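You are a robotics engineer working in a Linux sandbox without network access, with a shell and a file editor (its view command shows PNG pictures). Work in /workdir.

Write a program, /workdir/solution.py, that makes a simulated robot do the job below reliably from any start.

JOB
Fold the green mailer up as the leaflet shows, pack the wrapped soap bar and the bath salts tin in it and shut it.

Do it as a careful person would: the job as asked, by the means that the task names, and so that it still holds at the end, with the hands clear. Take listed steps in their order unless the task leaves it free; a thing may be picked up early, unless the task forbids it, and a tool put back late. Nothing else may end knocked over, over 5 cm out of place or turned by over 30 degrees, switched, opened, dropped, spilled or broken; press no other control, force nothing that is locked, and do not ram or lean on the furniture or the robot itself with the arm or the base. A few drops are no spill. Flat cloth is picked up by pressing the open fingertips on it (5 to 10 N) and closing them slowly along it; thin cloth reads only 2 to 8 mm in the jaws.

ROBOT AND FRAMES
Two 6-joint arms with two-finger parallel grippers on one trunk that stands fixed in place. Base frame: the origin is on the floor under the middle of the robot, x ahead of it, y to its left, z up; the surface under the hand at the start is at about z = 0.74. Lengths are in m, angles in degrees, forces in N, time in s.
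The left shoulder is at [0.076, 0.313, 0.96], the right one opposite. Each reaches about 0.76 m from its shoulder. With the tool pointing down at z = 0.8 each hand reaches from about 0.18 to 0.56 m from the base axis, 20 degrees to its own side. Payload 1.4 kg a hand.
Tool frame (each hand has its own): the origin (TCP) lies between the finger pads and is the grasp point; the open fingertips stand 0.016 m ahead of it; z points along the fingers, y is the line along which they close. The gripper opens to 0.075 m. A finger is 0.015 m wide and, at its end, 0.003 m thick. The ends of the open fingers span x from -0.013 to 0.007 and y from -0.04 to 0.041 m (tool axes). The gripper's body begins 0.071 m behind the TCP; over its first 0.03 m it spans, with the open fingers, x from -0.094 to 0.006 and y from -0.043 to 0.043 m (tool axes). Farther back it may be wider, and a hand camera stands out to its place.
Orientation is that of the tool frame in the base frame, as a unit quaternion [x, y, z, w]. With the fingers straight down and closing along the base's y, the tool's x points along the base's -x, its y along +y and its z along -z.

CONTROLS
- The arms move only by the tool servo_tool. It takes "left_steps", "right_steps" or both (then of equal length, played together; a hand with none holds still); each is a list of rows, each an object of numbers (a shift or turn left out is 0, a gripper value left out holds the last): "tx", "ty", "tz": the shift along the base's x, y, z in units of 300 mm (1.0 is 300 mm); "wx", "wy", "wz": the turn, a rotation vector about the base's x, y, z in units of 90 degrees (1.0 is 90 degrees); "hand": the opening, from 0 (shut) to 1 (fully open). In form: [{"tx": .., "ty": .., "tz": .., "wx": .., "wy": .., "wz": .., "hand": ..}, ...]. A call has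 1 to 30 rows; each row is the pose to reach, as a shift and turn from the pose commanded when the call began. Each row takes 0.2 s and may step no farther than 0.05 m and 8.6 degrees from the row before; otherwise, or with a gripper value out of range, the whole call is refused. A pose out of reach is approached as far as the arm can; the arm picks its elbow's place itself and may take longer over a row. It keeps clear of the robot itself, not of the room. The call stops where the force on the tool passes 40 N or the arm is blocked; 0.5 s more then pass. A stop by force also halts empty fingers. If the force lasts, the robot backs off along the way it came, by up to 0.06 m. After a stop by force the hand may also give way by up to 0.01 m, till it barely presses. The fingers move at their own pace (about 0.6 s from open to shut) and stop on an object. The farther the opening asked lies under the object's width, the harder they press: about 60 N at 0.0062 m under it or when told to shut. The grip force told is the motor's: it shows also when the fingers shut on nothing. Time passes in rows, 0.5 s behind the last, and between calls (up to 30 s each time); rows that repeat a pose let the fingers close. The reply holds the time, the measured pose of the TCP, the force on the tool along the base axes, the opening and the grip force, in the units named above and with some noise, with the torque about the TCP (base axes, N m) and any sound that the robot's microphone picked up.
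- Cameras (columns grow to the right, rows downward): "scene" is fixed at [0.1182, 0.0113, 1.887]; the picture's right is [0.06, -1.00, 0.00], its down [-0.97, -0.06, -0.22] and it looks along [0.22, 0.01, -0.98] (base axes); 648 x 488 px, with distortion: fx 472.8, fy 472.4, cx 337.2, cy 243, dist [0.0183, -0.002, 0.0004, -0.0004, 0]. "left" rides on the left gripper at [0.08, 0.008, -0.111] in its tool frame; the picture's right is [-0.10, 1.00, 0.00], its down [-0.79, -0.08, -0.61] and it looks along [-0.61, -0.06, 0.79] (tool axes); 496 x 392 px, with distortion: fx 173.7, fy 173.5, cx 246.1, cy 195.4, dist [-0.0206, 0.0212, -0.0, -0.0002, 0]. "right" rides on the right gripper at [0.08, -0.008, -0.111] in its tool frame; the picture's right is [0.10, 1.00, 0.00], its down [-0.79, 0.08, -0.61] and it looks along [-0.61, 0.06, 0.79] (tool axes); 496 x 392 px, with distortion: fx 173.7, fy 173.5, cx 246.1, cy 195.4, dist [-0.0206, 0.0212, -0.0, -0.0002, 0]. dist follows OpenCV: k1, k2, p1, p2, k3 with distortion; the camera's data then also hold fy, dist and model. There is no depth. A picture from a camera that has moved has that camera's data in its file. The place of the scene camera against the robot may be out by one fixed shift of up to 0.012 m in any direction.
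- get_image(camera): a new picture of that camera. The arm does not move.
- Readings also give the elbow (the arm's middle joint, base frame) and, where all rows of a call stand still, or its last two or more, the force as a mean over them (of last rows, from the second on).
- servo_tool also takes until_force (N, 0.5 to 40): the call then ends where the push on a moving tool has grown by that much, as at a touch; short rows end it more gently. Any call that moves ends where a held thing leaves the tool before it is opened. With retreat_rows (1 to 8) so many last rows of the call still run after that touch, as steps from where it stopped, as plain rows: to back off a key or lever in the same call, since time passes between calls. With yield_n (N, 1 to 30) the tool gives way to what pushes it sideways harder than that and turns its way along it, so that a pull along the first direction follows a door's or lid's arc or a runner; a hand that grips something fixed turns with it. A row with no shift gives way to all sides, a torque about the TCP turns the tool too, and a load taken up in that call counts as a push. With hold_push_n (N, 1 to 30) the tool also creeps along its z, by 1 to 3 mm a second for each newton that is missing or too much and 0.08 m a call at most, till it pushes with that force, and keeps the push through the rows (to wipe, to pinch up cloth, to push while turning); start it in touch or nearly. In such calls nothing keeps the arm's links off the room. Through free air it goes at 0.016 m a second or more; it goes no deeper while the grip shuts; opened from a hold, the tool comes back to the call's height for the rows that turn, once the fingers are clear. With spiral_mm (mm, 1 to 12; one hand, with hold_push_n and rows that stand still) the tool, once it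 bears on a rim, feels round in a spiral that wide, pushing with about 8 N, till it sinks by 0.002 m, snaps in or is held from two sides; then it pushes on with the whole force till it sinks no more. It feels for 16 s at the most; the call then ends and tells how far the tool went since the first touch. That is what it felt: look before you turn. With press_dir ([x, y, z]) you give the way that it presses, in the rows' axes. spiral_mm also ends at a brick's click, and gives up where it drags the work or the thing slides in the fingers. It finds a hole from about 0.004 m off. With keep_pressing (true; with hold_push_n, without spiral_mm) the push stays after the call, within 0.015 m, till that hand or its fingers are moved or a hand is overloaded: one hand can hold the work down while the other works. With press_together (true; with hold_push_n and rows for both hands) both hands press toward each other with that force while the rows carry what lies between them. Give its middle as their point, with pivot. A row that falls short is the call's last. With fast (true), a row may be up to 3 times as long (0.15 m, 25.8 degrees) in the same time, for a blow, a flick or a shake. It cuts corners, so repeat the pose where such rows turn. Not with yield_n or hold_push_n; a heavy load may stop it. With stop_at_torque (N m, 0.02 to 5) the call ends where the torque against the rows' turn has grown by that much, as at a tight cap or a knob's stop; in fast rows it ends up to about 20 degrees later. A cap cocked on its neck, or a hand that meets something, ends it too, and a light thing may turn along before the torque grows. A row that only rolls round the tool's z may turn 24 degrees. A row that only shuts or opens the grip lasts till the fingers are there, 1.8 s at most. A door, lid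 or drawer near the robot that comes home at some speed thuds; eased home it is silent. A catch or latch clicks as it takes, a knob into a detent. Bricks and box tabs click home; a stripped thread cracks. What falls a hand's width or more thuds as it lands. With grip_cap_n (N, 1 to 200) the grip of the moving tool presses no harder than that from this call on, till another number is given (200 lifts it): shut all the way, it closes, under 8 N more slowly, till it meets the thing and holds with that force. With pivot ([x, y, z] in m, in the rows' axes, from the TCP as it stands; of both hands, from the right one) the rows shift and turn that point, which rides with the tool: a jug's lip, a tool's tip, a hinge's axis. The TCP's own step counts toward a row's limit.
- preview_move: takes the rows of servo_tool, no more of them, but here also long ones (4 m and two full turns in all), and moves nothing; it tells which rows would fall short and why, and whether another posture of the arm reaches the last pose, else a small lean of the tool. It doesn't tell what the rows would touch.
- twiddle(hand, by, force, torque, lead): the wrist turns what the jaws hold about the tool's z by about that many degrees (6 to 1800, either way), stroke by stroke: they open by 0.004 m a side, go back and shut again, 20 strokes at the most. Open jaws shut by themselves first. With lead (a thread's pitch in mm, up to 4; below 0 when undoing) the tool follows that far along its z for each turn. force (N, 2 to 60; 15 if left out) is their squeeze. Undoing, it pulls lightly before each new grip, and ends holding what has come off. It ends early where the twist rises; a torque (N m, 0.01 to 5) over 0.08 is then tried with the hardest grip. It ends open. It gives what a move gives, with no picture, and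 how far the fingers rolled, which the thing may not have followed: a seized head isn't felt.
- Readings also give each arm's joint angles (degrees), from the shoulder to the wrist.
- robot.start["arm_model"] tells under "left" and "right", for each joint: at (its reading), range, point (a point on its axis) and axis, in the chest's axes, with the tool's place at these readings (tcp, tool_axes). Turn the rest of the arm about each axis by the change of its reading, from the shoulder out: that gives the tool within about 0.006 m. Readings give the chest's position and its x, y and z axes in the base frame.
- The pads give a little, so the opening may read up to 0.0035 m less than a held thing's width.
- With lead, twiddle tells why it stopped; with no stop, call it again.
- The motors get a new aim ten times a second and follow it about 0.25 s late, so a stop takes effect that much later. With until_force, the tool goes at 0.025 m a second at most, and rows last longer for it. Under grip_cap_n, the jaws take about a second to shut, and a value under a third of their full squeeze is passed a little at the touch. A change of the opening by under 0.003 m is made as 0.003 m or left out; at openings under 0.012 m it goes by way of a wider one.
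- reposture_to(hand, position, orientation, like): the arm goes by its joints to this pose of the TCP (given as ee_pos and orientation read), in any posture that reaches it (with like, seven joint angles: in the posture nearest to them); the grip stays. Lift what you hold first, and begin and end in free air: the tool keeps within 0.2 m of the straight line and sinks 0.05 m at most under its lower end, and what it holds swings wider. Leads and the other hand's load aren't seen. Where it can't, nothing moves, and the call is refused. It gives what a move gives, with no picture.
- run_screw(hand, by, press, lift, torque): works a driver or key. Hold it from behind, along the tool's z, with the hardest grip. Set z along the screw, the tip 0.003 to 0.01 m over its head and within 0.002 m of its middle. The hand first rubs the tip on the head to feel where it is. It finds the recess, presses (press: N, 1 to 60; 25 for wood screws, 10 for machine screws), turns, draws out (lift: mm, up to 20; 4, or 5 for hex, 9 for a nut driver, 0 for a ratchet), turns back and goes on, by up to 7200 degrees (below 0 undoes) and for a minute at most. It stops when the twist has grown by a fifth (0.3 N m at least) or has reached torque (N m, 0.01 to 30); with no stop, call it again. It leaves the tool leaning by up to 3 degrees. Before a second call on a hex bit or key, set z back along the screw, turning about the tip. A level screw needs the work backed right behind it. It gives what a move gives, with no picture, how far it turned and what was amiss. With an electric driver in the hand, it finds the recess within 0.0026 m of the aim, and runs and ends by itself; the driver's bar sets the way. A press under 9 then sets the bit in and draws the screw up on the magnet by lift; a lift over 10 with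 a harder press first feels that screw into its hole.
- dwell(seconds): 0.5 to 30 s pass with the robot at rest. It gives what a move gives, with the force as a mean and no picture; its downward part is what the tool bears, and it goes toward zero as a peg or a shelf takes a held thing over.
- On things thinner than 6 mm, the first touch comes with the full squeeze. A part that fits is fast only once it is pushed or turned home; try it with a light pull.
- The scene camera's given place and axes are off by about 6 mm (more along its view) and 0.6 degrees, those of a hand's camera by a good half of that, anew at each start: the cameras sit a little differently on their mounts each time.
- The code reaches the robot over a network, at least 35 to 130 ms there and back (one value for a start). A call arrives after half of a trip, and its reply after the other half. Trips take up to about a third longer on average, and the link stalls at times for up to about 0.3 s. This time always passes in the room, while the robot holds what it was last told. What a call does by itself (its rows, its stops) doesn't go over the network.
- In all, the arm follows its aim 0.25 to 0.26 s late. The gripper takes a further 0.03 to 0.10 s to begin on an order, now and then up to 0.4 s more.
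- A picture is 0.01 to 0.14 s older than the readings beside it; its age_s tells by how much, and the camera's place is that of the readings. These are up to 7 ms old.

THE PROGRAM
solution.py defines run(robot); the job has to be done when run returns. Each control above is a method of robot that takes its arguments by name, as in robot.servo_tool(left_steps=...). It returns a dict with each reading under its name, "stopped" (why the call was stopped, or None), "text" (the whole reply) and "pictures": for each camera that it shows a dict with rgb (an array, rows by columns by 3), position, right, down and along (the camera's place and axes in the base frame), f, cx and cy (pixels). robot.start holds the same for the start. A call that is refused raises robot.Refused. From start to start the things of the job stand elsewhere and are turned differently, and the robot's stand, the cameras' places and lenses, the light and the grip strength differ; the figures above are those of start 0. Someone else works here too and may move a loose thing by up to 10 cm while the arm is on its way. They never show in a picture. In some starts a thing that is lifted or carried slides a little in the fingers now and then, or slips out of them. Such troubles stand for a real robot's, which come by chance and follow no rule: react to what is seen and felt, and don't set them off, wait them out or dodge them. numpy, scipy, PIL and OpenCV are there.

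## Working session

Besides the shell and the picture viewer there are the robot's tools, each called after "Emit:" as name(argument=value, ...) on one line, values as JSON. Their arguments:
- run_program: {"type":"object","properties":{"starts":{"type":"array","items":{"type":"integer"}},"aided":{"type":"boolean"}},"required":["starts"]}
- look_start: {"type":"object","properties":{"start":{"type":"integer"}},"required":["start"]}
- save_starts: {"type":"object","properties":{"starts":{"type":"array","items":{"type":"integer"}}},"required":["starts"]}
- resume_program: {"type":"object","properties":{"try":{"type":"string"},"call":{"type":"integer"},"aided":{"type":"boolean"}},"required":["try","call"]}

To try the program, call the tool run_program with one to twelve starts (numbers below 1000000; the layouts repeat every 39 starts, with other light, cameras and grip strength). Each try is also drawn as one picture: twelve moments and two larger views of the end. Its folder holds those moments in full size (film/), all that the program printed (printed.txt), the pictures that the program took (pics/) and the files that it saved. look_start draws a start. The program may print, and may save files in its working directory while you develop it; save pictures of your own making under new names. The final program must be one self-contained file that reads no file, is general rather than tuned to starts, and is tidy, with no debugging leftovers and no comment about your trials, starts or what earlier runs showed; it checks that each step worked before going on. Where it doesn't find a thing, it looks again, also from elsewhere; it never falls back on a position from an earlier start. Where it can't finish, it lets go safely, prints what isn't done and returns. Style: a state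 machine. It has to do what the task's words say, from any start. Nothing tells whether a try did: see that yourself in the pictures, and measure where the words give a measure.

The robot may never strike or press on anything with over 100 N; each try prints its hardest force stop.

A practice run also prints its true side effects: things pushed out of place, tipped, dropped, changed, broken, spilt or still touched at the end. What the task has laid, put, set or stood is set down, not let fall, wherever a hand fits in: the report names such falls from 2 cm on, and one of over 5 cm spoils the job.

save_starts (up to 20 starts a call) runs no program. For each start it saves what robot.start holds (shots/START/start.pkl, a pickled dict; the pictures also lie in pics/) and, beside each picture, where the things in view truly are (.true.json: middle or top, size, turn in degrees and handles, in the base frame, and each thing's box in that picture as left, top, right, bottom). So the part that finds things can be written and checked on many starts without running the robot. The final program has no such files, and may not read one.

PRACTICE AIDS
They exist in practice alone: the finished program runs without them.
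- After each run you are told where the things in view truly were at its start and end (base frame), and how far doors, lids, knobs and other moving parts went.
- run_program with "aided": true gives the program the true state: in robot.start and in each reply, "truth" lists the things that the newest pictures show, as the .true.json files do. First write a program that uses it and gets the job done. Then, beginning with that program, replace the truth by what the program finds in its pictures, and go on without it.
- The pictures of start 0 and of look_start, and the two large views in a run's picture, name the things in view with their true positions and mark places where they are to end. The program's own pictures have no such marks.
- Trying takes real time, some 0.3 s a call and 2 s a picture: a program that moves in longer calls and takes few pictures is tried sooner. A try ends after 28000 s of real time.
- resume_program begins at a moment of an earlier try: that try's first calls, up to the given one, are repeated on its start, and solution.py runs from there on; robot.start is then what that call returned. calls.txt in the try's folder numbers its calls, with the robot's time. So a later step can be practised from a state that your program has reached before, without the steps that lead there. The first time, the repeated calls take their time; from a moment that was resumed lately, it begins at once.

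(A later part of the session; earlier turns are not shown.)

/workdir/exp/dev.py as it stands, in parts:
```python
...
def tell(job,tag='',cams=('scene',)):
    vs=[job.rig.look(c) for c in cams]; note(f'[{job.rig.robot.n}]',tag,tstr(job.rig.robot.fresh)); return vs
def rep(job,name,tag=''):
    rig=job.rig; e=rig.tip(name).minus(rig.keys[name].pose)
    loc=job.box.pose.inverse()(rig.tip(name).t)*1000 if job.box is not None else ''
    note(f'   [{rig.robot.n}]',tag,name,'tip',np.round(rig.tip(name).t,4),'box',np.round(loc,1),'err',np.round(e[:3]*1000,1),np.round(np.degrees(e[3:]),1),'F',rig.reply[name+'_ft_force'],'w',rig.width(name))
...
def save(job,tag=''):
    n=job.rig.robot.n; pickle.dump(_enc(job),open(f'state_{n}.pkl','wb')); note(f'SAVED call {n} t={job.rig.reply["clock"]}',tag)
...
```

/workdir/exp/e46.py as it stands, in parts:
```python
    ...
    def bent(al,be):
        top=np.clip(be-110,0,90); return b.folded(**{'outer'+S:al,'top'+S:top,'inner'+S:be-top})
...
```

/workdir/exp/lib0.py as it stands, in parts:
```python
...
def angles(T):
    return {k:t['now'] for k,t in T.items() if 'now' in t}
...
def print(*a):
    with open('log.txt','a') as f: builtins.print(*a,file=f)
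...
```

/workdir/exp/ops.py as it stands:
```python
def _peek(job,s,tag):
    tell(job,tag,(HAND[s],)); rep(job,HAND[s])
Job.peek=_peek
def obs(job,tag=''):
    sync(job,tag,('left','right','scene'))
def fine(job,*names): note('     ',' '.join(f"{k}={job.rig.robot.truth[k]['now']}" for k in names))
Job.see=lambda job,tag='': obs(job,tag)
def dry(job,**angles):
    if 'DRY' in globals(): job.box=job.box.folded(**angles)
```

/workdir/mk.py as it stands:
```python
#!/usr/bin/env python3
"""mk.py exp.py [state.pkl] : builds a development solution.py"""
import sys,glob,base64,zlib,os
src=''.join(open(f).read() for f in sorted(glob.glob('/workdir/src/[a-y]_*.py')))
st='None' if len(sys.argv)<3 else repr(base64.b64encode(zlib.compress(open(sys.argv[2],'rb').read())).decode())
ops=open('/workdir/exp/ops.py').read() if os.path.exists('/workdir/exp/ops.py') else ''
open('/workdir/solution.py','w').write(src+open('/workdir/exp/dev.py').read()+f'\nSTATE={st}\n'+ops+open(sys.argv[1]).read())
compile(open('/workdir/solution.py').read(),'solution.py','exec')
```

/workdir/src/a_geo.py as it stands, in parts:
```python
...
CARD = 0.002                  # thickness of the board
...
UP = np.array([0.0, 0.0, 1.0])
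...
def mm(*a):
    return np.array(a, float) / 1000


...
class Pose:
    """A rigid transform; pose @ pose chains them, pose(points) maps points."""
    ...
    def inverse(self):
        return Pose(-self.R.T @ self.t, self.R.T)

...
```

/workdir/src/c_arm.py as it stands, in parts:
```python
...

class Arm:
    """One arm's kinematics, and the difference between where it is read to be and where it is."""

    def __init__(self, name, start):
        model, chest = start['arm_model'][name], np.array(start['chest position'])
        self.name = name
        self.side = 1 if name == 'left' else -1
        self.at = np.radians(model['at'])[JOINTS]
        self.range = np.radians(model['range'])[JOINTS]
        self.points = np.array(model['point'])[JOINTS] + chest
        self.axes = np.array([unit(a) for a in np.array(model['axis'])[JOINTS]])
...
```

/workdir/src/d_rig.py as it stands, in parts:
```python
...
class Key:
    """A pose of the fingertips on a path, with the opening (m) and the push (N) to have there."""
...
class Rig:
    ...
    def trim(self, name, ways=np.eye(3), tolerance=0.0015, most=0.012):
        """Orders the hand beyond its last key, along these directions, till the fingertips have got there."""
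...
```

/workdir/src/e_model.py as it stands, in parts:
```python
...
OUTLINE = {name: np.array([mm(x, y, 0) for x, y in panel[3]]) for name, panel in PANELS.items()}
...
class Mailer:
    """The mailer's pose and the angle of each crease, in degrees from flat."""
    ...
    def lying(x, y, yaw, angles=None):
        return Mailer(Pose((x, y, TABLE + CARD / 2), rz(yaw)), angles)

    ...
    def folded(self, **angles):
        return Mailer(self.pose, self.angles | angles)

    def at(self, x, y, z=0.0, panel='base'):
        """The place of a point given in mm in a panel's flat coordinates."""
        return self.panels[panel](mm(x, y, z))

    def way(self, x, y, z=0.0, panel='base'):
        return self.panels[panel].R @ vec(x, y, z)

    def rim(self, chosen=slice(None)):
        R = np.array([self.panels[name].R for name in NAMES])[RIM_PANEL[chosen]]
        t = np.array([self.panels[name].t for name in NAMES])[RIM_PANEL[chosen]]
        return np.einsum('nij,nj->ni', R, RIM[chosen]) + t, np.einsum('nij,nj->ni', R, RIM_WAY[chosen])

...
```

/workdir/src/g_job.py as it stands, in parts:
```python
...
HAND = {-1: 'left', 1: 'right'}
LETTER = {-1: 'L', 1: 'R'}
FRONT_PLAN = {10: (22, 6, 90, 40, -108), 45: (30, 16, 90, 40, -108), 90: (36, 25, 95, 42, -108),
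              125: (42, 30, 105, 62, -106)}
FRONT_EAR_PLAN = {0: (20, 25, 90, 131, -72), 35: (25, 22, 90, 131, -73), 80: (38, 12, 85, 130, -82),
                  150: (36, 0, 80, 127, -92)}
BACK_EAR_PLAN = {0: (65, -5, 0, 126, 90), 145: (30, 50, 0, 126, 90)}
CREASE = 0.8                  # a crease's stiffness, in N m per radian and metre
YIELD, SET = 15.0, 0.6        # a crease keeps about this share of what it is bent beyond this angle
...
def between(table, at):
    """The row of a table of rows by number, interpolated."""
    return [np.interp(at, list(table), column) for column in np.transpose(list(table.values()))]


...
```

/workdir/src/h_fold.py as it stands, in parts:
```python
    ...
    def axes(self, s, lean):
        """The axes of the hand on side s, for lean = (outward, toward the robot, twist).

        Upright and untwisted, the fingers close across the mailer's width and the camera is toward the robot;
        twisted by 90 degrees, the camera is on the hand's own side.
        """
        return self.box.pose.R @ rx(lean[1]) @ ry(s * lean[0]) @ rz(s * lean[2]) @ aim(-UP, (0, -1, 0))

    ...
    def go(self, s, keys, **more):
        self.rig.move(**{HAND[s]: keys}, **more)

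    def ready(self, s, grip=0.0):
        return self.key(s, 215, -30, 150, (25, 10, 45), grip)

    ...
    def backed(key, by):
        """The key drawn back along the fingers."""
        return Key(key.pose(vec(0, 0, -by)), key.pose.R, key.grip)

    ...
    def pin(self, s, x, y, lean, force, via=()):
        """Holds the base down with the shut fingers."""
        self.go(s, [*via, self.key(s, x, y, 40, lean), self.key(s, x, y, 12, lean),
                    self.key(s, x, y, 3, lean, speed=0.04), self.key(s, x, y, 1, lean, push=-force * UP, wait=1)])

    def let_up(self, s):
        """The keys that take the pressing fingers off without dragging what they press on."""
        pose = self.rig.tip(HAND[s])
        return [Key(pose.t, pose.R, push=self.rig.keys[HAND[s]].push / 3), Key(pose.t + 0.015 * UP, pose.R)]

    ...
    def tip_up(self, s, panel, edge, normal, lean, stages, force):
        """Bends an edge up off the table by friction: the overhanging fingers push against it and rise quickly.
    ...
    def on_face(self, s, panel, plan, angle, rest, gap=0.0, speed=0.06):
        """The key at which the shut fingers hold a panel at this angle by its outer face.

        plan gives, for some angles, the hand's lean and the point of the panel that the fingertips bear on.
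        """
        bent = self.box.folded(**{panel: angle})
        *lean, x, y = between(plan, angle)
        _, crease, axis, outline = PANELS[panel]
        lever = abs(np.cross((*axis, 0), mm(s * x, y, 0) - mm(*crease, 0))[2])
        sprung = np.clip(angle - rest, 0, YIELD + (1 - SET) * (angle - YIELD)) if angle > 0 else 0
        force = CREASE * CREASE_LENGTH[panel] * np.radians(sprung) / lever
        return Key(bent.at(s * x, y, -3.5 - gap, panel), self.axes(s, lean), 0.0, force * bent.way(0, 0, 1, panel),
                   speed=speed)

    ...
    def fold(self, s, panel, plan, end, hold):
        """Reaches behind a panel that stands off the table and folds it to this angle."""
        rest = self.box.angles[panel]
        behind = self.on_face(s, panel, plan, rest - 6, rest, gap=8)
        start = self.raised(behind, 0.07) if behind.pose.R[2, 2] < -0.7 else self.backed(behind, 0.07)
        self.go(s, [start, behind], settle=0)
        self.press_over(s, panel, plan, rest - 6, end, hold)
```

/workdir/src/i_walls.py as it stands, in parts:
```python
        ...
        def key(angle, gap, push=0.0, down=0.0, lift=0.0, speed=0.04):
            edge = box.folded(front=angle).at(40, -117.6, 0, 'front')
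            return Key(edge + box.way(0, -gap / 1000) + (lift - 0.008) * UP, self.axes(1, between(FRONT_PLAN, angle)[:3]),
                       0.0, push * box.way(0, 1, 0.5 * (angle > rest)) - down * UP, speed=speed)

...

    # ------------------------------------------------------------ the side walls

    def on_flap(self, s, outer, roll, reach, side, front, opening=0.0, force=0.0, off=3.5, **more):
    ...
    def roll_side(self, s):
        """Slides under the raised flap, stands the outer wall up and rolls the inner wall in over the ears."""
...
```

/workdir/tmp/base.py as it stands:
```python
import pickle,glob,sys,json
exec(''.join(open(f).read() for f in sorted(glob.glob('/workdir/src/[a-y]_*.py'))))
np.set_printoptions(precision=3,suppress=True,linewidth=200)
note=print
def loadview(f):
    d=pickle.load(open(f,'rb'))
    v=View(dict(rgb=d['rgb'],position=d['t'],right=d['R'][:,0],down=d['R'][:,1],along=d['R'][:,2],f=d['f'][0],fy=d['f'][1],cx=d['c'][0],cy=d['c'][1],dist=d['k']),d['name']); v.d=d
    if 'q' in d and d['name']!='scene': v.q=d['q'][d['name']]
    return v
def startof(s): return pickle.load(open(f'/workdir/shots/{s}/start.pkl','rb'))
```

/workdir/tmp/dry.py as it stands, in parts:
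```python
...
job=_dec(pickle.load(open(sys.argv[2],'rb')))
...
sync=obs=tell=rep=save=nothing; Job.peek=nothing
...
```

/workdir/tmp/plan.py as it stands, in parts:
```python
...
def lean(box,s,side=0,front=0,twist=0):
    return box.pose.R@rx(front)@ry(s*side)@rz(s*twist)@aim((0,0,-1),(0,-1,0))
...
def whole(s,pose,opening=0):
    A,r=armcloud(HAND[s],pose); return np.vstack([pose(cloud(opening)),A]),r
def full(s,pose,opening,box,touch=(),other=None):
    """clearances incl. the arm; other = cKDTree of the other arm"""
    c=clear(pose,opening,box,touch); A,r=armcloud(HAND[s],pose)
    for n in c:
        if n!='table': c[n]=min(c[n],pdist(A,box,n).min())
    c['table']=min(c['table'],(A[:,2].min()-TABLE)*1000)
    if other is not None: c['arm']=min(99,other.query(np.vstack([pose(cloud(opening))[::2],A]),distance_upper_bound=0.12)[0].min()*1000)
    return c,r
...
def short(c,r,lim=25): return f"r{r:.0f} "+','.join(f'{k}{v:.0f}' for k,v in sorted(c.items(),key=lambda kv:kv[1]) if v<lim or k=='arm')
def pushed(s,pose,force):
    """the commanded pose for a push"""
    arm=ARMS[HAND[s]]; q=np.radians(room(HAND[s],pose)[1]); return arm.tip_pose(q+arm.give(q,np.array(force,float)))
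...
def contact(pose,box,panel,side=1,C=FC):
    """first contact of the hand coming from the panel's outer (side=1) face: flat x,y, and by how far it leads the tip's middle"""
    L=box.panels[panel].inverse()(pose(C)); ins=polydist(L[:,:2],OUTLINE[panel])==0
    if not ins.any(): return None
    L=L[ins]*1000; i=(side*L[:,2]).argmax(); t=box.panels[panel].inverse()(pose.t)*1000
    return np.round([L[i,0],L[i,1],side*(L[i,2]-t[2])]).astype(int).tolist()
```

```bash
cd /workdir && ./lg
```

```text
== /workdir/runs/072_start8
[94]  M [0.371, 0.008, 0.741] yaw -91.0 tilt 0 front=15 back=90 lid=-32 earBR=-41 wingR=10 earBL=-41
[98] pinned C M [0.369, 0.009, 0.741] yaw -91.0 tilt 0 front=15 back=89 lid=-32 earBR=-41 earBL=-41 wingL=1
SAVED call 98 t=152.2 
[101] 60 M [0.369, 0.009, 0.741] yaw -91.0 tilt 0 front=60 back=89 lid=-32 earBR=-41 earBL=-41 wingL=1
   [101]  right tip [ 0.2745 -0.0376  0.7852] box [ 42.9 -89.3  44.2] err [-0.6 -2.8 -1.1] [-0.7  0.1 -0.5] F [-1.2, 1.3, -0.7] w 0.0
[104] pressed front 150 M [0.37, 0.009, 0.741] yaw -91.0 tilt 0 front=154 back=89 lid=-32 earFR=-40 earBR=-41 earFL=-40 earBL=-41 wingL=1
   [104]  right tip [ 0.3413 -0.0612  0.7656] box [ 63.7 -21.6  24.6] err [-8.6 -1.4 -0.9] [0.1 0.8 0.7] F [-9.4, -3.9, 9.8] w 0.0
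[110] front M [0.37, 0.009, 0.741] yaw -91.0 tilt 0 front=94 back=89 lid=-32 earBR=-41 wingR=10 earFL=-33 earBL=-41 wingL=1
SAVED call 110 t=180.0 
[114] pinned D M [0.369, 0.01, 0.741] yaw -91.0 tilt 0 front=94 back=89 lid=-32 earFR=-29 wingR=10 earFL=-33 earBL=-41 wingL=1
SAVED call 114 t=186.8 
[118] pressed earBR 155 M [0.369, 0.01, 0.741] yaw -91.0 tilt 0 front=94 back=85 lid=-33 earFR=-29 earBR=-42 wingR=10 earFL=-33 earBL=-41
   [118]  right tip [ 0.4013 -0.0571  0.777 ] box [58.4 38.  36. ] err [ 5.2 -0.6  1.6] [ 0.1 -0.7 -0.4] F [3.1, 0.6, -3.2] w 0.0
[124] earB M [0.369, 0.01, 0.741] yaw -91.0 tilt 0 front=94 back=85 lid=-33 earFR=-29 earFL=-33 earBL=-41 wingL=1
SAVED call 124 t=209.3 
[129] pressed earFR 155 M [0.372, 0.012, 0.741] yaw -89.0 tilt 0 front=82 back=85 earFR=148 earBR=-42 earFL=-33 earBL=-41
   [129]  right tip [ 0.327  -0.0529  0.7739] box [ 56.9 -36.3  32.9] err [-7.1  0.5 -1.3] [0.1 1.1 0.1] F [-4.7, -2.0, 1.4] w 0.0
[135] earF M [0.372, 0.012, 0.741] yaw -89.0 tilt 0 front=82 back=85 lid=-33 earFR=86 earFL=-33 earBL=-41 wingL=1
SAVED call 135 t=232.0 
SAVED call 135 t=232.0 end
```

```bash
cd /workdir && python3 - <<'E'
s=open('src/c_arm.py').read()
s=s.replace('''

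class Arm:''','''
FINGERS = np.array([mm(x, side * np.interp(z, (0, 20, 40, 55), (2.5, 8, 15, 24)), -z)       # their skin, when shut
                    for z in range(0, 56, 2) for side in (-1, 1)
                    for x in np.linspace(np.interp(z, (0, 20, 40, 55), (-7, -26, -47, -72)), 6, 12)])


class Arm:''').replace("38)])\n\nFINGERS","38)])\nFINGERS")
open('src/c_arm.py','w').write(s)
s=open('src/e_model.py').read()
s=s.replace('''    def rim(self''','''    def pierced(self, panel, points):
        """How far (mm) these points reach through a panel from its outer face."""
        local = self.panels[panel].inverse()(points)
        hull = cv2.convexHull(OUTLINE[panel][:, :2].astype(np.float32))[:, 0]
        edge, to = np.roll(hull, -1, 0) - hull, local[:, None, :2] - hull
        within = (edge[:, 0] * to[..., 1] >= edge[:, 1] * to[..., 0]).all(1)
        return 1000 * (local[within, 2].max(initial=0) + CARD / 2)

    def rim(self''')
open('src/e_model.py','w').write(s)
s=open('src/h_fold.py').read()
s=s.replace('''        return Key(bent.at(s * x, y, -3.5 - gap, panel), self.axes(s, lean), 0.0, force * bent.way(0, 0, 1, panel),
                   speed=speed)''','''        R = self.axes(s, lean)
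        gap += bent.pierced(panel, Pose(bent.at(s * x, y, 0, panel), R)(FINGERS))
        return Key(bent.at(s * x, y, -gap, panel), R, 0.0, force * bent.way(0, 0, 1, panel), speed=speed)''')
open('src/h_fold.py','w').write(s)
s=open('src/g_job.py').read()
s=s.replace("BACK_EAR_PLAN = {0: (65, -5, 0, 126, 90), 145: (30, 50, 0, 126, 90)}","BACK_EAR_PLAN = {0: (65, -5, 0, 126, 90), 145: (30, 50, 0, 126, 90)}\nBACK_PLAN = {0: (65, 0, 0, 72, 100)}")
open('src/g_job.py','w').write(s)
s=open('src/i_walls.py').read()
s=s.replace('''    # ------------------------------------------------------------ the side walls
''','''    def touch_up(self, s, panel, plan):
        """Pushes a wall that leans outward upright."""
        rest = self.box.angles[panel]
        behind = self.on_face(s, panel, plan, rest - 4, rest, gap=7)
        start = self.backed(behind, 0.07)
        self.go(s, [start, behind, *[self.on_face(s, panel, plan, a, rest - 12) for a in (rest, 97)]])
        self.rig.trim(HAND[s], self.box.way(0, 1)[None], most=0.006)
        self.peek(s, 'touch up')
        self.go(s, [behind, start])

    # ------------------------------------------------------------ the side walls
''')
open('src/i_walls.py','w').write(s)
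E
cat > tmp/t2.py <<'E'
exec(open('/workdir/tmp/plan.py').read())
B=Mailer.lying(0.37,0,-90).folded(front=90,back=90,lid=-32)
for panel,plan,A in (('front',FRONT_PLAN,(60,70,80,90,110,130,150)),('earFR',FRONT_EAR_PLAN,(-40,-20,0,35,60,80,120,155)),('earBR',BACK_EAR_PLAN,(-47,-20,0,35,60,80,120,155)),('back',BACK_PLAN,(80,95))):
    out=[]
    for a in A:
        m=B.folded(**{panel:a}); *l,x,y=between(plan,a); out.append((a,round(m.pierced(panel,Pose(m.at(x,y,0,panel),lean(B,1,*l))(FINGERS)),1)))
    print(panel,out)
E
python3 tmp/t2.py
```

```text
front [(60, np.float64(9.9)), (70, np.float64(7.5)), (80, np.float64(5.5)), (90, np.float64(5.2)), (110, np.float64(6.0)), (130, np.float64(5.6)), (150, np.float64(5.3))]
earFR [(-40, np.float64(8.7)), (-20, np.float64(5.9)), (0, np.float64(4.1)), (35, np.float64(8.0)), (60, np.float64(10.2)), (80, np.float64(8.1)), (120, np.float64(9.9)), (155, np.float64(5.7))]
earBR [(-47, np.float64(23.8)), (-20, np.float64(11.9)), (0, np.float64(7.2)), (35, np.float64(6.9)), (60, np.float64(5.5)), (80, np.float64(3.8)), (120, np.float64(4.9)), (155, np.float64(5.1))]
back [(80, np.float64(9.9)), (95, np.float64(7.2))]
```

```bash
cd /workdir && cat >> src/i_walls.py <<'E'

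    def fold_ears(self, s):
        self.fold(s, 'earB' + LETTER[s], BACK_EAR_PLAN, 155, 5)
        self.go(s, [self.key(s, 220, 20, 130, (35, 10, 45)), self.ready(s)])
        self.fold(s, 'earF' + LETTER[s], FRONT_EAR_PLAN, 158, 5)
        self.go(s, self.ready(s))

    def change_pin(self, s):
        """The hand on side s takes over holding the base down."""
        lean = (8, 12, 0)
        self.go(-s, [*self.let_up(-s), self.key(-s, 52, -32, 100, lean), self.ready(-s)])
        self.pin(s, 48, -18, lean, 16, [self.key(s, 52, -32, 110, lean)])
E
cat > exp/e57.py <<'E'
def main(job):
    rig=job.rig; sync(job)
    job.fold_ears(1); job.see('ears R'); dry(job,earBR=90,earFR=90,front=84); save(job)
    job.change_pin(1); job.see('changed'); save(job)
    job.fold_ears(-1); job.see('ears L'); dry(job,earBL=90,earFL=90); save(job)
    s=-1
    job.touch_up(s,'front',FRONT_PLAN); job.go(s,job.ready(s))
    job.touch_up(s,'back',BACK_PLAN); job.go(s,[job.key(s,220,20,130,(35,10,45)),job.ready(s)]); job.see('touched'); save(job)
    job.go(s,[job.key(s,215,-30,110,(0,10,0))])
    for i in range(1 if 'DRY' in globals() else 4):
        job.tip_up(s,'innerL',(217,-30),(1,0),(-20,10,0),[dict(topL=a/2,innerL=a/2) for a in (20,35,50)],5); obs(job,'flap up')
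        if job.box.angles['innerL']+job.box.angles['topL']>9: break
    save(job)
E
python3 tmp/dry.py exp/e57.py runs/072_start8/state_114.pkl; ./mk.py exp/e57.py runs/072_start8/state_114.pkl
```

```text
fold:829 r rows 16 room 22@11  
press_over:817 r rows 27 room 22@6  earBR-1@1 wingR0@15
press_over:822 r rows 13 room 27@1  wingR0@9
fold_ears:920 r rows 8 room 42@0  
fold:829 r rows 14 room 7@12  
press_over:817 r rows 26 room 10@1 arm 54@25 earFR-1@9 front3@25
press_over:822 r rows 13 room 31@11 arm 54@0 front3@0
fold_ears:922 r rows 7 room 33@0  
change_pin:927 l rows 12 room 42@11  lid6@0 wingL7@0
pin:768 r rows 15 room 40@8  earFR4@13 lid5@13 wingR6@13
fold:829 l rows 16 room 22@14  
press_over:817 l rows 27 room 22@1 arm 49@26 earBL-1@1 earFL2@26 wingL4@14
press_over:822 l rows 13 room 28@1 arm 50@0 earFL2@0 wingL6@9
fold_ears:920 l rows 8 room 41@0  
fold:829 l rows 14 room 4@11  
press_over:817 l rows 26 room 5@0 arm 38@24 earFL-1@4 front6@25
press_over:822 l rows 13 room 33@11 arm 39@0 front6@0
fold_ears:922 l rows 7 room 36@0  
touch_up:881 l rows 17 room 18@8 arm 56@16 front4@16
touch_up:884 l rows 5 room 18@4 arm 58@0 
main:7 l rows 9 room 21@0  
touch_up:881 l rows 18 room 22@10  wingL-1@14 back0@16 earBL2@17 lid5@16
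touch_up:884 l rows 5 room 22@3  wingL-1@1 back2@0 earBL3@0 lid5@0
main:8 l rows 11 room 26@0  
main:9 l rows 8 room 44@0  
tip_up:793 l rows 10 room 46@8  
tip_up:795 l rows 4 room 46@1  
tip_up:796 l rows 11 room 45@5  
time 96
```

Emit:
resume_program(try="072_start8", call=114, aided=true)

```text
start 8: the program ran to its end; ended at 319 s after 64 calls; force stops 0; side effects: pillow box is still touched; picture: runs/073_start8/film.png
truly, at the start (base frame, m): green mailer middle [0.437, -0.01, 0.741], turned -93.0 degrees; wrapped soap bar middle [0.572, 0.149, 0.749], turned -123.0 degrees; green mailer inside top [0.441, -0.011, 0.742], turned -93.0 degrees; bath salts tin middle [0.582, -0.338, 0.749], turned 94.0 degrees; green mailer left inner wall middle [0.447, 0.178, 0.741], turned to 0.0 degrees (shut 90.0, open 0.0); green mailer left wall top middle [0.445, 0.145, 0.741], turned to 0.0 degrees (shut 90.0, open 0.0); green mailer right inner wall middle [0.428, -0.198, 0.741], turned to 0.0 degrees (shut 90.0, open 0.0); green mailer left front ear middle [0.358, 0.107, 0.741], turned to -0.0 degrees (shut 90.0, open 0.0); green mailer left outer wall middle [0.443, 0.111, 0.741], turned to -0.0 degrees (shut 90.0, open 0.0); green mailer right wall top middle [0.43, -0.165, 0.741], turned to 0.0 degrees (shut 90.0, open 0.0)
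truly, at the end (base frame, m): green mailer middle [0.369, 0.009, 0.741], turned -92.0 degrees; wrapped soap bar middle [0.558, 0.168, 0.749], turned -155.0 degrees; green mailer inside top [0.373, 0.009, 0.742], turned -92.0 degrees; bath salts tin middle [0.582, -0.338, 0.749], turned 94.0 degrees; green mailer right front ear middle [0.335, -0.082, 0.77], turned to 81.7 degrees (shut 90.0, open 0.0); green mailer front wall middle [0.313, 0.011, 0.772], turned to 91.6 degrees (shut 90.0, open 0.0); green mailer right back ear middle [0.403, -0.081, 0.775], turned to 88.8 degrees (shut 90.0, open 0.0); green mailer left inner wall middle [0.374, 0.196, 0.748], turned to 12.6 degrees (shut 90.0, open 0.0); green mailer right outer wall middle [0.365, -0.113, 0.741], turned to 0.5 degrees (shut 90.0, open 0.0); green mailer left wall top middle [0.373, 0.164, 0.741], turned to 0.7 degrees (shut 90.0, open 0.0); green mailer back wall middle [0.431, 0.007, 0.772], turned to 79.0 degrees (shut 90.0, open 0.0); green mailer right wall top middle [0.364, -0.146, 0.742], turned to 0.1 degrees (shut 90.0, open 0.0); green mailer left outer wall middle [0.372, 0.131, 0.741], turned to 0.0 degrees (shut 90.0, open 0.0); green mailer left front ear middle [0.341, 0.1, 0.77], turned to 85.8 degrees (shut 90.0, open 0.0); green mailer right inner wall middle [0.363, -0.179, 0.742], turned to -0.0 degrees (shut 90.0, open 0.0); green mailer left back ear middle [0.409, 0.101, 0.774], turned to 77.9 degrees (shut 90.0, open 0.0)
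truly, parts that move: green mailer left inner wall turns from 90 (shut) to 0 (open) degrees: 0 at the start, 0 to 12.6 on the way, 12.6 at the end; green mailer left wall top turns from 90 (shut) to 0 (open) degrees: 0 at the start, 0 to 0.7 on the way, 0.7 at the end; green mailer right inner wall turns from 90 (shut) to 0 (open) degrees: 0 at the start, -0.1 to 0 on the way, -0 at the end; green mailer left front ear turns from 90 (shut) to 0 (open) degrees: -0 at the start, -59.8 to 160.8 on the way, 85.8 at the end; green mailer left outer wall turns from 90 (shut) to 0 (open) degrees: -0 at the start, -0 to -0 on the way, 0 at the end; green mailer right wall top turns from 90 (shut) to 0 (open) degrees: 0 at the start, -0.1 to 0.1 on the way, 0.1 at the end; green mailer front wall turns from 90 (shut) to 0 (open) degrees: 15.2 at the start, 15.2 to 157.8 on the way, 91.6 at the end; green mailer back wall turns from 90 (shut) to 0 (open) degrees: 89.5 at the start, 67.3 to 91.8 on the way, 79 at the end
```

```bash
cd /workdir && ./lg
```

```text
== /workdir/runs/073_start8
[115]  M [0.369, 0.01, 0.741] yaw -91.0 tilt 0 front=94 back=89 lid=-32 earFR=-29 wingR=10 earFL=-33 earBL=-41 wingL=1
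[120] pressed earBR 155 M [0.369, 0.01, 0.741] yaw -91.0 tilt 0 front=94 back=84 lid=-33 earFR=-29 earBR=153 wingR=10 earFL=-33
   [120]  right tip [ 0.4014 -0.0563  0.7786] box [57.5 38.2 37.6] err [5.5 0.4 3.1] [ 0.3 -0.9 -0.4] F [2.0, 0.5, -3.8] w 0.0
[129] pressed earFR 158 M [0.369, 0.01, 0.741] yaw -91.0 tilt 0 front=82 back=84 lid=-33 earFR=141 earBR=89 wingR=10 earFL=-33
   [129]  right tip [ 0.331  -0.051   0.7745] box [ 54.9 -32.3  33.5] err [-6.6  3.4 -0.5] [0.2 1.  0.6] F [-4.6, -0.7, 1.9] w 0.0
[135] ears R M [0.369, 0.01, 0.741] yaw -91.0 tilt 0 front=82 back=84 lid=-33 earFR=82 earBR=89 earFL=-33 earBL=-41 wingL=1
SAVED call 135 t=234.2 
[140] changed M [0.369, 0.01, 0.741] yaw -91.0 tilt 0 front=82 back=84 lid=-33 earFR=82 earBR=89 wingR=10 earFL=-33
SAVED call 140 t=241.6 
[144] pressed earBL 155 M [0.369, 0.01, 0.741] yaw -91.0 tilt 0 front=83 back=67 lid=-33 earFR=82 earBR=89 earFL=-32 earBL=135 wingL=1
   [144]  left tip [0.4084 0.0601 0.7786] box [-59.   40.8  37.6] err [4.2 1.2 1.3] [ 0.1 -0.6  0.6] F [2.2, -0.1, -3.1] w 0.0
[152] pressed earFL 158 M [0.369, 0.01, 0.741] yaw -91.0 tilt 0 front=75 back=68 earFR=82 earBR=89 earFL=150 earBL=78
   [152]  left tip [0.3253 0.0583 0.7788] box [-54.2 -42.1  37.8] err [-6.2 -2.5 -1.2] [-0.2  1.3  0. ] F [-3.8, 1.7, 1.0] w 0.0
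[158] ears L M [0.369, 0.01, 0.741] yaw -91.0 tilt 0 front=76 back=68 lid=-33 earFR=82 earBR=89 wingR=10 earFL=86 earBL=78
SAVED call 158 t=287.1 
[161] touch up M [0.369, 0.01, 0.741] yaw -91.0 tilt 0 front=92 back=68 earFR=82 earBR=89 earFL=86 earBL=78
   [161]  left tip [0.3103 0.0513 0.7912] box [-46.7 -56.7  50.2] err [-2.8  0.8 -1.7] [ 0.1  0.7 -0. ] F [-5.3, 1.9, 2.7] w 0.0
[166] touch up M [0.366, 0.011, 0.742] yaw -90.0 tilt 1 front=92 back=92 lid=-39 outerR=1 earFR=82 earBR=89 earFL=86 earBL=78 wingL=-10
   [166]  left tip [0.4266 0.079  0.7768] box [-78.4  58.5  35.8] err [ 4.   6.3 -8.7] [ 1.2 -1.   0.8] F [3.9, 1.3, -3.6] w 0.0
[171] touched M [0.369, 0.009, 0.741] yaw -92.0 tilt 0 front=92 back=79 lid=-36 outerR=0 earFR=82 earBR=89 wingR=10 earFL=86 earBL=78
SAVED call 171 t=308.6 
[178] flap up M [0.369, 0.009, 0.741] yaw -92.0 tilt 0 front=92 back=79 outerR=0 earFR=82 earBR=89 topL=1 innerL=13 earFL=86 earBL=78
SAVED call 178 t=318.7 
SAVED call 178 t=318.7 end
```

```bash
cd /workdir && cat > tmp/p6.py <<'E'
exec(open('/workdir/tmp/plan.py').read())
B=Mailer.lying(0.37,0,-90).folded(front=90,back=90,lid=-32,earBR=-41,earBL=90,earFR=-30,earFL=90,wingR=9)
p=Pose(B.at(-48,-18,1),lean(B,-1,8,12,0)); pin=cKDTree(np.vstack([whole(-1,p)[0],whole(-1,pushed(-1,p,(0,0,-16)))[0]]))
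def ev(B,ear,plan,angs):
  print(ear,plan)
  for a in angs:
    m=B.folded(**{ear:a}); *l,x,y=between(plan,a); R=lean(B,1,*l); d=m.pierced(ear,Pose(m.at(x,y,0,ear),R)(FINGERS)); p=Pose(m.at(x,y,-d,ear),R)
    c,r=full(1,p,0,m,(),pin); c.pop(ear); print('  ',a,round(d,1),contact(p,m,ear),short(c,r,14))
ev(B.folded(earBR=88),'earFR',{0:(20,25,90,131,-72),35:(25,22,90,131,-80),80:(52,8,80,130,-95),150:(36,-20,80,128,-74)},(-35,0,35,60,80,100,120,140,158))
ev(B.folded(earBR=88),'earFR',{0:(20,25,90,131,-72),35:(25,22,90,131,-80),90:(30,-10,30,130,-95),150:(15,-20,60,128,-74)},(-35,0,35,60,80,100,120,140,158))
ev(B,'earBR',{0:(65,-5,0,126,90),80:(48,25,15,128,98),150:(25,30,70,128,74)},(-47,0,35,60,80,100,120,140,158))
ev(B,'earBR',{0:(65,-5,0,126,90),80:(45,30,0,128,98),150:(25,55,0,128,74)},(60,80,100,120,140,158))
E
python3 tmp/p6.py
```

```text
earFR {0: (20, 25, 90, 131, -72), 35: (25, 22, 90, 131, -80), 80: (52, 8, 80, 130, -95), 150: (36, -20, 80, 128, -74)}
   -35 7.9 [139, -86, 7] r8 arm89
   0 4.1 [137, -71, 3] r10 arm89
   35 7.1 [115, -114, 6] r12 arm91
   60 7.0 [129, -106, 6] r16 arm99
   80 5.4 [132, -101, 4] r19 arm99
   100 6.1 [129, -94, 5] r24 earBR11,arm95
   120 5.9 [131, -88, 5] r29 earBR8,arm70
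   140 4.7 [133, -82, 4] r33 earBR5,tuck8,arm46
   158 3.4 [122, -72, 2] r35 tuck2,earBR3,lid4,front10,wingR10,arm33
earFR {0: (20, 25, 90, 131, -72), 35: (25, 22, 90, 131, -80), 90: (30, -10, 30, 130, -95), 150: (15, -20, 60, 128, -74)}
   -35 7.9 [139, -86, 7] r8 arm89
   0 4.1 [137, -71, 3] r10 arm89
   35 7.1 [115, -114, 6] r12 arm91
   60 11.2 [125, -108, 11] r23 arm87
   80 9.3 [136, -103, 8] r32 wingR-1,earBR13,arm79
   100 5.7 [139, -98, 5] r38 wingR-1,lid-0,earBR0,tuck7,back11,arm59
   120 4.5 [135, -86, 4] r42 lid-1,wingR-1,tuck0,back7,earBR7,arm27
   140 3.4 [135, -79, 2] r37 lid-1,tuck-0,back4,arm4,earBR9,wingR11
   158 4.4 [123, -75, 3] r34 tuck-1,lid-1,arm1,back5,earBR8,front13
earBR {0: (65, -5, 0, 126, 90), 80: (48, 25, 15, 128, 98), 150: (25, 30, 70, 128, 74)}
   -47 23.8 [139, 92, 23] r23 arm99
   0 7.2 [127, 88, 6] r23 arm99
   35 6.8 [130, 94, 6] r31 arm99
   60 4.9 [133, 95, 4] r25 wingR4,arm99
   80 3.1 [123, 103, 2] r21 wingR4,arm99
   100 5.7 [126, 97, 5] r19 wingR9,arm99
   120 6.5 [133, 104, 5] r20 arm64
   140 8.2 [131, 105, 7] r21 front8,earFR9,arm30
   158 5.7 [137, 102, 5] r23 arm10,front13
earBR {0: (65, -5, 0, 126, 90), 80: (45, 30, 0, 128, 98), 150: (25, 55, 0, 128, 74)}
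   60 5.5 [132, 96, 5] r24 wingR6,arm99
   80 3.8 [134, 97, 3] r19 wingR11,arm99
   100 3.7 [124, 97, 3] r16 wingR10,arm99
   120 4.8 [126, 90, 4] r14 arm91
   140 5.1 [127, 84, 4] r14 table13,front13,arm71
   158 4.8 [129, 80, 4] r15 table2,earFR10,front10,back13,arm58
```

```bash
cd /workdir && python3 - <<'E'
s=open('src/g_job.py').read()
a=s.index('FRONT_EAR_PLAN'); b=s.index('BACK_PLAN')
s=s[:a]+'''FRONT_EAR_PLAN = {0: (20, 25, 90, 131, -72), 35: (25, 22, 90, 131, -80), 80: (50, 8, 80, 130, -95),
                  150: (38, -15, 80, 128, -74)}
BACK_EAR_PLAN = {0: (65, -5, 0, 126, 90), 80: (45, 30, 0, 128, 99), 150: (25, 53, 0, 128, 79)}
'''+s[b:]
s=s.replace("BACK_PLAN = {0: (65, 0, 0, 72, 100)}","BACK_PLAN = {0: (72, 0, 0, 78, 90)}")
open('src/g_job.py','w').write(s)
E
cat > exp/e57.py <<'E'
def main(job):
    rig=job.rig; sync(job)
    job.fold_ears(1); job.see('ears R'); dry(job,earBR=90,earFR=90,front=84); save(job)
    job.change_pin(1); job.see('changed'); save(job)
    job.fold_ears(-1); job.see('ears L'); dry(job,earBL=90,earFL=90,back=80); save(job)
    s=-1
    if job.box.angles['front']<87: job.touch_up(s,'front',FRONT_PLAN); job.go(s,job.ready(s))
    if job.box.angles['back']<87: job.touch_up(s,'back',BACK_PLAN); job.go(s,[job.key(s,220,20,130,(35,10,45)),job.ready(s)])
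    job.see('touched'); save(job)
    job.go(s,[job.key(s,215,-30,110,(0,10,0))])
    for i in range(1 if 'DRY' in globals() else 4):
        job.tip_up(s,'innerL',(217,-30),(1,0),(-20,10,0),[dict(topL=a/2,innerL=a/2) for a in (20,35,50)],5); obs(job,'flap up')
        if job.box.angles['innerL']+job.box.angles['topL']>9: break
    save(job)
    job.roll_side(s); save(job)
E
python3 tmp/dry.py exp/e57.py runs/072_start8/state_114.pkl; ./mk.py exp/e57.py runs/072_start8/state_114.pkl
```

```text
fold:829 r rows 16 room 22@11  
press_over:817 r rows 27 room 22@6 arm 60@26 earBR-1@1 wingR7@14
press_over:822 r rows 13 room 27@3 arm 60@0 
fold_ears:920 r rows 8 room 38@0  
fold:829 r rows 14 room 7@12  
press_over:817 r rows 30 room 10@1 arm 41@29 earFR-1@5 front2@29
press_over:822 r rows 13 room 33@10 arm 41@0 front2@0 earFR3@0
fold_ears:922 r rows 7 room 36@0  
change_pin:927 l rows 12 room 42@11  lid6@0 wingL7@0
pin:768 r rows 15 room 40@8  earFR4@13 lid5@13 wingR6@13
fold:829 l rows 16 room 22@14  
press_over:817 l rows 27 room 22@1 arm 43@26 earBL-1@1
press_over:822 l rows 13 room 27@2 arm 44@0 
fold_ears:920 l rows 8 room 41@0  
fold:829 l rows 14 room 4@11  
press_over:817 l rows 31 room 5@0 arm 37@30 earFL-1@4
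press_over:822 l rows 13 room 36@9 arm 37@0 
fold_ears:922 l rows 7 room 40@0  
touch_up:881 l rows 17 room 18@8 arm 56@16 front4@16
touch_up:884 l rows 5 room 18@4 arm 58@0 
main:7 l rows 9 room 21@0  
touch_up:881 l rows 19 room 15@13  wingL-0@18 back7@18 earBL7@18
touch_up:884 l rows 5 room 15@3  wingL-1@0 back7@0 earBL7@0
main:8 l rows 12 room 19@0  
main:10 l rows 8 room 44@0  
tip_up:793 l rows 10 room 46@8  
tip_up:795 l rows 4 room 46@1  
tip_up:796 l rows 11 room 45@5  
roll_side:905 l rows 22 room 32@20  
roll_side:907 l rows 13 room 33@0  
roll_side:910 l rows 15 room 54@5 arm 38@14 earFL2@13 earBL4@13
roll_side:915 l rows 7 room 54@0 arm 39@4 earFL-0@0 earBL0@2
time 113
```

Emit:
resume_program(try="072_start8", call=114, aided=true)

```text
start 8: the program ran to its end; ended at 342 s after 77 calls; force stops 0; side effects: pillow box is still touched; pillow box left side is still touched; pillow box left inner is still touched; picture: runs/074_start8/film.png
truly, at the start (base frame, m): green mailer middle [0.437, -0.01, 0.741], turned -93.0 degrees; wrapped soap bar middle [0.572, 0.149, 0.749], turned -123.0 degrees; green mailer inside top [0.441, -0.011, 0.742], turned -93.0 degrees; bath salts tin middle [0.582, -0.338, 0.749], turned 94.0 degrees; green mailer left inner wall middle [0.447, 0.178, 0.741], turned to 0.0 degrees (shut 90.0, open 0.0); green mailer left wall top middle [0.445, 0.145, 0.741], turned to 0.0 degrees (shut 90.0, open 0.0); green mailer right inner wall middle [0.428, -0.198, 0.741], turned to 0.0 degrees (shut 90.0, open 0.0); green mailer left front ear middle [0.358, 0.107, 0.741], turned to -0.0 degrees (shut 90.0, open 0.0); green mailer left outer wall middle [0.443, 0.111, 0.741], turned to -0.0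 degrees (shut 90.0, open 0.0); green mailer right wall top middle [0.43, -0.165, 0.741], turned to 0.0 degrees (shut 90.0, open 0.0)
truly, at the end (base frame, m): green mailer middle [0.366, 0.011, 0.741], turned -89.0 degrees; wrapped soap bar middle [0.56, 0.158, 0.749], turned -155.0 degrees; green mailer inside top [0.37, 0.011, 0.742], turned -89.0 degrees; bath salts tin middle [0.582, -0.338, 0.749], turned 94.0 degrees; green mailer left inner wall middle [0.365, 0.097, 0.775], turned to 127.1 degrees (shut 90.0, open 0.0); green mailer left outer wall middle [0.365, 0.101, 0.772], turned to 90.4 degrees (shut 90.0, open 0.0); green mailer left front ear middle [0.335, 0.099, 0.77], turned to 89.9 degrees (shut 90.0, open 0.0); green mailer left wall top middle [0.365, 0.099, 0.805], turned to 52.4 degrees (shut 90.0, open 0.0); green mailer right front ear middle [0.335, -0.087, 0.77], turned to 68.2 degrees (shut 90.0, open 0.0); green mailer left back ear middle [0.398, 0.1, 0.772], turned to 89.9 degrees (shut 90.0, open 0.0); green mailer front wall middle [0.311, 0.01, 0.772], turned to 91.4 degrees (shut 90.0, open 0.0); green mailer right back ear middle [0.4, -0.078, 0.772], turned to 88.8 degrees (shut 90.0, open 0.0); green mailer right outer wall middle [0.368, -0.111, 0.741], turned to 0.0 degrees (shut 90.0, open 0.0); green mailer back wall middle [0.424, 0.011, 0.772], turned to 86.4 degrees (shut 90.0, open 0.0); green mailer right wall top middle [0.368, -0.144, 0.741], turned to 0.1 degrees (shut 90.0, open 0.0); green mailer left lid wing middle [0.459, 0.118, 0.848], turned to 1.1 degrees (shut 90.0, open 0.0)
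truly, parts that move: green mailer left inner wall turns from 90 (shut) to 0 (open) degrees: 0 at the start, 0 to 139.1 on the way, 127.1 at the end; green mailer left wall top turns from 90 (shut) to 0 (open) degrees: 0 at the start, -1.3 to 52.4 on the way, 52.4 at the end; green mailer right inner wall turns from 90 (shut) to 0 (open) degrees: 0 at the start, -0.1 to 0 on the way, -0 at the end; green mailer left front ear turns from 90 (shut) to 0 (open) degrees: -0 at the start, -32.6 to 170.3 on the way, 89.9 at the end; green mailer left outer wall turns from 90 (shut) to 0 (open) degrees: -0 at the start, -0 to 90.5 on the way, 90.4 at the end; green mailer right wall top turns from 90 (shut) to 0 (open) degrees: 0 at the start, -0.1 to 0.1 on the way, 0.1 at the end; green mailer front wall turns from 90 (shut) to 0 (open) degrees: 94 at the start, 80.9 to 94 on the way, 91.4 at the end; green mailer back wall turns from 90 (shut) to 0 (open) degrees: 89 at the start, 70.8 to 91.8 on the way, 86.4 at the end
```

```bash
cd /workdir && ./lg
```

```text
== /workdir/runs/074_start8
[115]  M [0.369, 0.01, 0.741] yaw -91.0 tilt 0 front=94 back=89 lid=-32 earFR=-29 wingR=10 earFL=-33 earBL=-41 wingL=1
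[119] pressed earBR 155 M [0.369, 0.01, 0.741] yaw -91.0 tilt 0 front=94 back=84 lid=-33 earFR=-29 earBR=154 wingR=10 earFL=-33 earBL=-41
   [119]  right tip [ 0.4005 -0.0551  0.7674] box [56.4 37.1 26.4] err [ 4.8 -0.6  3. ] [ 0.2 -0.5 -0.5] F [0.2, -0.4, 2.9] w 0.0
[127] pressed earFR 158 M [0.369, 0.01, 0.741] yaw -91.0 tilt 0 front=85 back=84 lid=-33 earFR=144 earBR=89 earFL=-33 earBL=-41
   [127]  right tip [ 0.3347 -0.0317  0.7662] box [ 35.4 -29.4  25.2] err [12.5 15.3  8.2] [ 3.8 -2.6  0.8] F [3.6, 2.3, 2.0] w 0.0
[133] ears R M [0.369, 0.01, 0.741] yaw -91.0 tilt 0 front=82 back=84 lid=-33 earFR=68 earBR=89 earFL=-33 earBL=-41 wingL=1
SAVED call 133 t=232.8 
[138] changed M [0.369, 0.01, 0.741] yaw -91.0 tilt 0 front=82 back=84 lid=-33 earFR=68 earBR=89 wingR=10 earFL=-33
SAVED call 138 t=240.2 
[144] pressed earBL 155 M [0.369, 0.01, 0.741] yaw -91.0 tilt 0 front=82 back=71 lid=-33 earFR=68 earBR=89 earFL=-33 earBL=142 wingL=1
   [144]  left tip [0.4074 0.0567 0.7706] box [-55.7  40.   29.6] err [ 5.3 -0.4  4.2] [-0.4 -1.   0.2] F [-0.5, 1.1, -3.1] w 0.0
[152] pressed earFL 158 M [0.369, 0.01, 0.741] yaw -91.0 tilt 0 front=81 back=71 earFR=68 earBR=89 earFL=159 earBL=83
   [152]  left tip [0.3251 0.0573 0.7631] box [-53.2 -42.3  22.1] err [-7.5 -1.8  1.2] [-0.3  1.7 -0.1] F [-3.4, 0.1, 1.8] w 0.0
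[158] ears L M [0.369, 0.01, 0.741] yaw -91.0 tilt 0 front=81 back=71 lid=-33 earFR=68 earBR=89 wingR=10 earFL=91 earBL=83
SAVED call 158 t=288.1 
[162] touch up M [0.369, 0.01, 0.741] yaw -91.0 tilt 0 front=92 back=71 earFR=68 earBR=89 earFL=91 earBL=83
   [162]  left tip [0.3105 0.0498 0.7921] box [-45.3 -56.5  51.1] err [-4.1 -0.6 -0.8] [-0.2  0.6 -0.1] F [-5.4, 2.1, 2.0] w 0.0
[166] touch up M [0.366, 0.011, 0.741] yaw -89.0 tilt 0 front=92 back=92 lid=-34 earFR=68 earBR=89 earFL=91 earBL=83 wingL=1
   [166]  left tip [0.4265 0.0808 0.7714] box [-80.2  58.4  30.4] err [-0.6  2.3 -4.2] [ 0.4 -0.2  0.2] F [6.4, 3.5, -3.8] w 0.0
[171] touched M [0.366, 0.011, 0.741] yaw -89.0 tilt 0 front=92 back=92 lid=-34 earFR=68 earBR=89 wingR=10 earFL=91 earBL=83 wingL=1
SAVED call 171 t=309.5 
[178] flap up M [0.366, 0.011, 0.741] yaw -89.0 tilt 0 front=92 back=92 earFR=68 earBR=89 outerL=1 topL=-1 innerL=1 earFL=91 earBL=83
[184] flap up M [0.366, 0.011, 0.741] yaw -89.0 tilt 0 front=92 back=92 earFR=68 earBR=89 innerL=15 earFL=91 earBL=83
SAVED call 184 t=326.6 
[187] outer up M [0.366, 0.011, 0.741] yaw -89.0 tilt 0 front=92 back=86 earFR=68 earBR=89 outerL=90 topL=11 innerL=28 earFL=91 earBL=90 wingL=1
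   [187]  left tip [0.3531 0.0864 0.8173] box [-82.7  -9.5  76.3] err [-1.5  0.4 -2.4] [-0.2  0.2 -0.4] F [-0.5, 2.2, -1.6] w 0.0
[189] rolled M [0.366, 0.011, 0.741] yaw -89.0 tilt 0 front=91 back=86 earFR=68 earBR=89 outerL=90 topL=21 innerL=139 earFL=90 earBL=90 wingL=1
   [189]  left tip [0.3552 0.0868 0.7681] box [-83.1  -7.4  27.1] err [ 0.6 -1.4  2.7] [-0.7  0.1 -0.2] F [-4.3, 1.2, 2.4] w 0.0197
[191] pinched M [0.366, 0.011, 0.741] yaw -89.0 tilt 0 front=91 back=86 earFR=68 earBR=89 outerL=90 topL=52 innerL=127 earFL=90 earBL=90 wingL=1
   [191]  left tip [0.3542 0.0903 0.7652] box [-86.6  -8.4  24.2] err [-0.5 -1.8  4.2] [ 0.1 -0.1 -0.1] F [0.3, -1.4, 5.4] w 0.0055
SAVED call 191 t=341.4 
SAVED call 191 t=341.4 end
```

```bash
cd /workdir && cat > exp/e58.py <<'E'
def main(job):
    rig=job.rig; s=-1
    def go(keys,tag,**k):
        job.go(s,keys,**k); tell(job,tag,(HAND[s],)); rep(job,HAND[s]); fine(job,'topL','innerL','outerL') if 'DRY' not in globals() else 0
    K=lambda x,y,z,l,g=0.009,**k: job.key(s,x,y,z,l,g,**k)
    dry(job,outerL=90,topL=60,innerL=120,earFL=90,earBL=90)
    go([K(88.4,-8,20,(0,15,0),wait=4),K(88.4,10,30,(0,35,0)),K(88.4,30,30,(0,52,0))],'leaned',speed=0.06); save(job)
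    go([K(88.4,30,22,(0,52,0))],'22',speed=0.03)
    go([K(88.4,30,17,(0,52,0))],'17',speed=0.03)
    go([K(88.4,30,17,(0,52,0),push=-6*UP,wait=2)],'6N',speed=0.03); save(job)
    go([K(88.4,30,17,(0,52,0),push=-12*UP,wait=2)],'12N',speed=0.03); save(job)
    go([K(88.4,30,17,(0,52,0),0.0,push=-12*UP,wait=5)],'12N shut',speed=0.03,squeeze=25); save(job)
    go([K(88.4,30,17,(0,52,0),0.008,push=-12*UP,wait=4),K(88.4,30,17,(0,52,0),0.008,push=-18*UP,wait=2)],'18N',speed=0.03); save(job)
    go([K(88.4,30,17,(0,52,0),0.03,push=-18*UP,wait=4)],'open')
    go([K(88.4,30,30,(0,52,0),0.035,wait=3)],'lifted')
    job.go(s,[K(88.4,10,90,(0,40,0),0.035),job.ready(s)]); obs(job,'free'); save(job)
E
python3 tmp/dry.py exp/e58.py runs/074_start8/state_191.pkl; ./mk.py exp/e58.py runs/074_start8/state_191.pkl
```

```text
main:7 l rows 13 room 33@12 arm 44@8 topL-0@10 outerL-0@12 earBL2@12 earFL2@8 innerL3@5
main:8 l rows 2 room 33@1 arm 49@1 topL-0@1 outerL-0@1 innerL1@1 earBL2@1 earFL2@1
main:9 l rows 1 room 33@0 arm 49@0 outerL-0@0 topL-0@0 earFL1@0 innerL1@0 earBL2@0
main:10 l rows 3 room 33@1 arm 59@0 outerL-0@1 topL-0@2 earFL1@0 innerL1@1 earBL2@0
main:11 l rows 3 room 33@1 arm 59@2 outerL-0@1 topL-0@1 earFL1@2 innerL1@1 earBL2@2
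main:12 l rows 6 room 33@2 arm 59@2 innerL-1@5 outerL-0@2 topL-0@5 earFL0@2 earBL0@5
main:13 l rows 8 room 33@1 arm 59@7 outerL-1@4 topL-1@1 earFL1@4 innerL1@5 earBL2@4
main:14 l rows 5 room 33@4 arm 59@0 outerL-0@4 topL-0@2 earFL1@2 innerL1@4
main:15 l rows 4 room 33@0 arm 47@2 innerL5@0 topL5@1 outerL7@0
main:16 l rows 11 room 31@4 arm 38@2 
time 19
```

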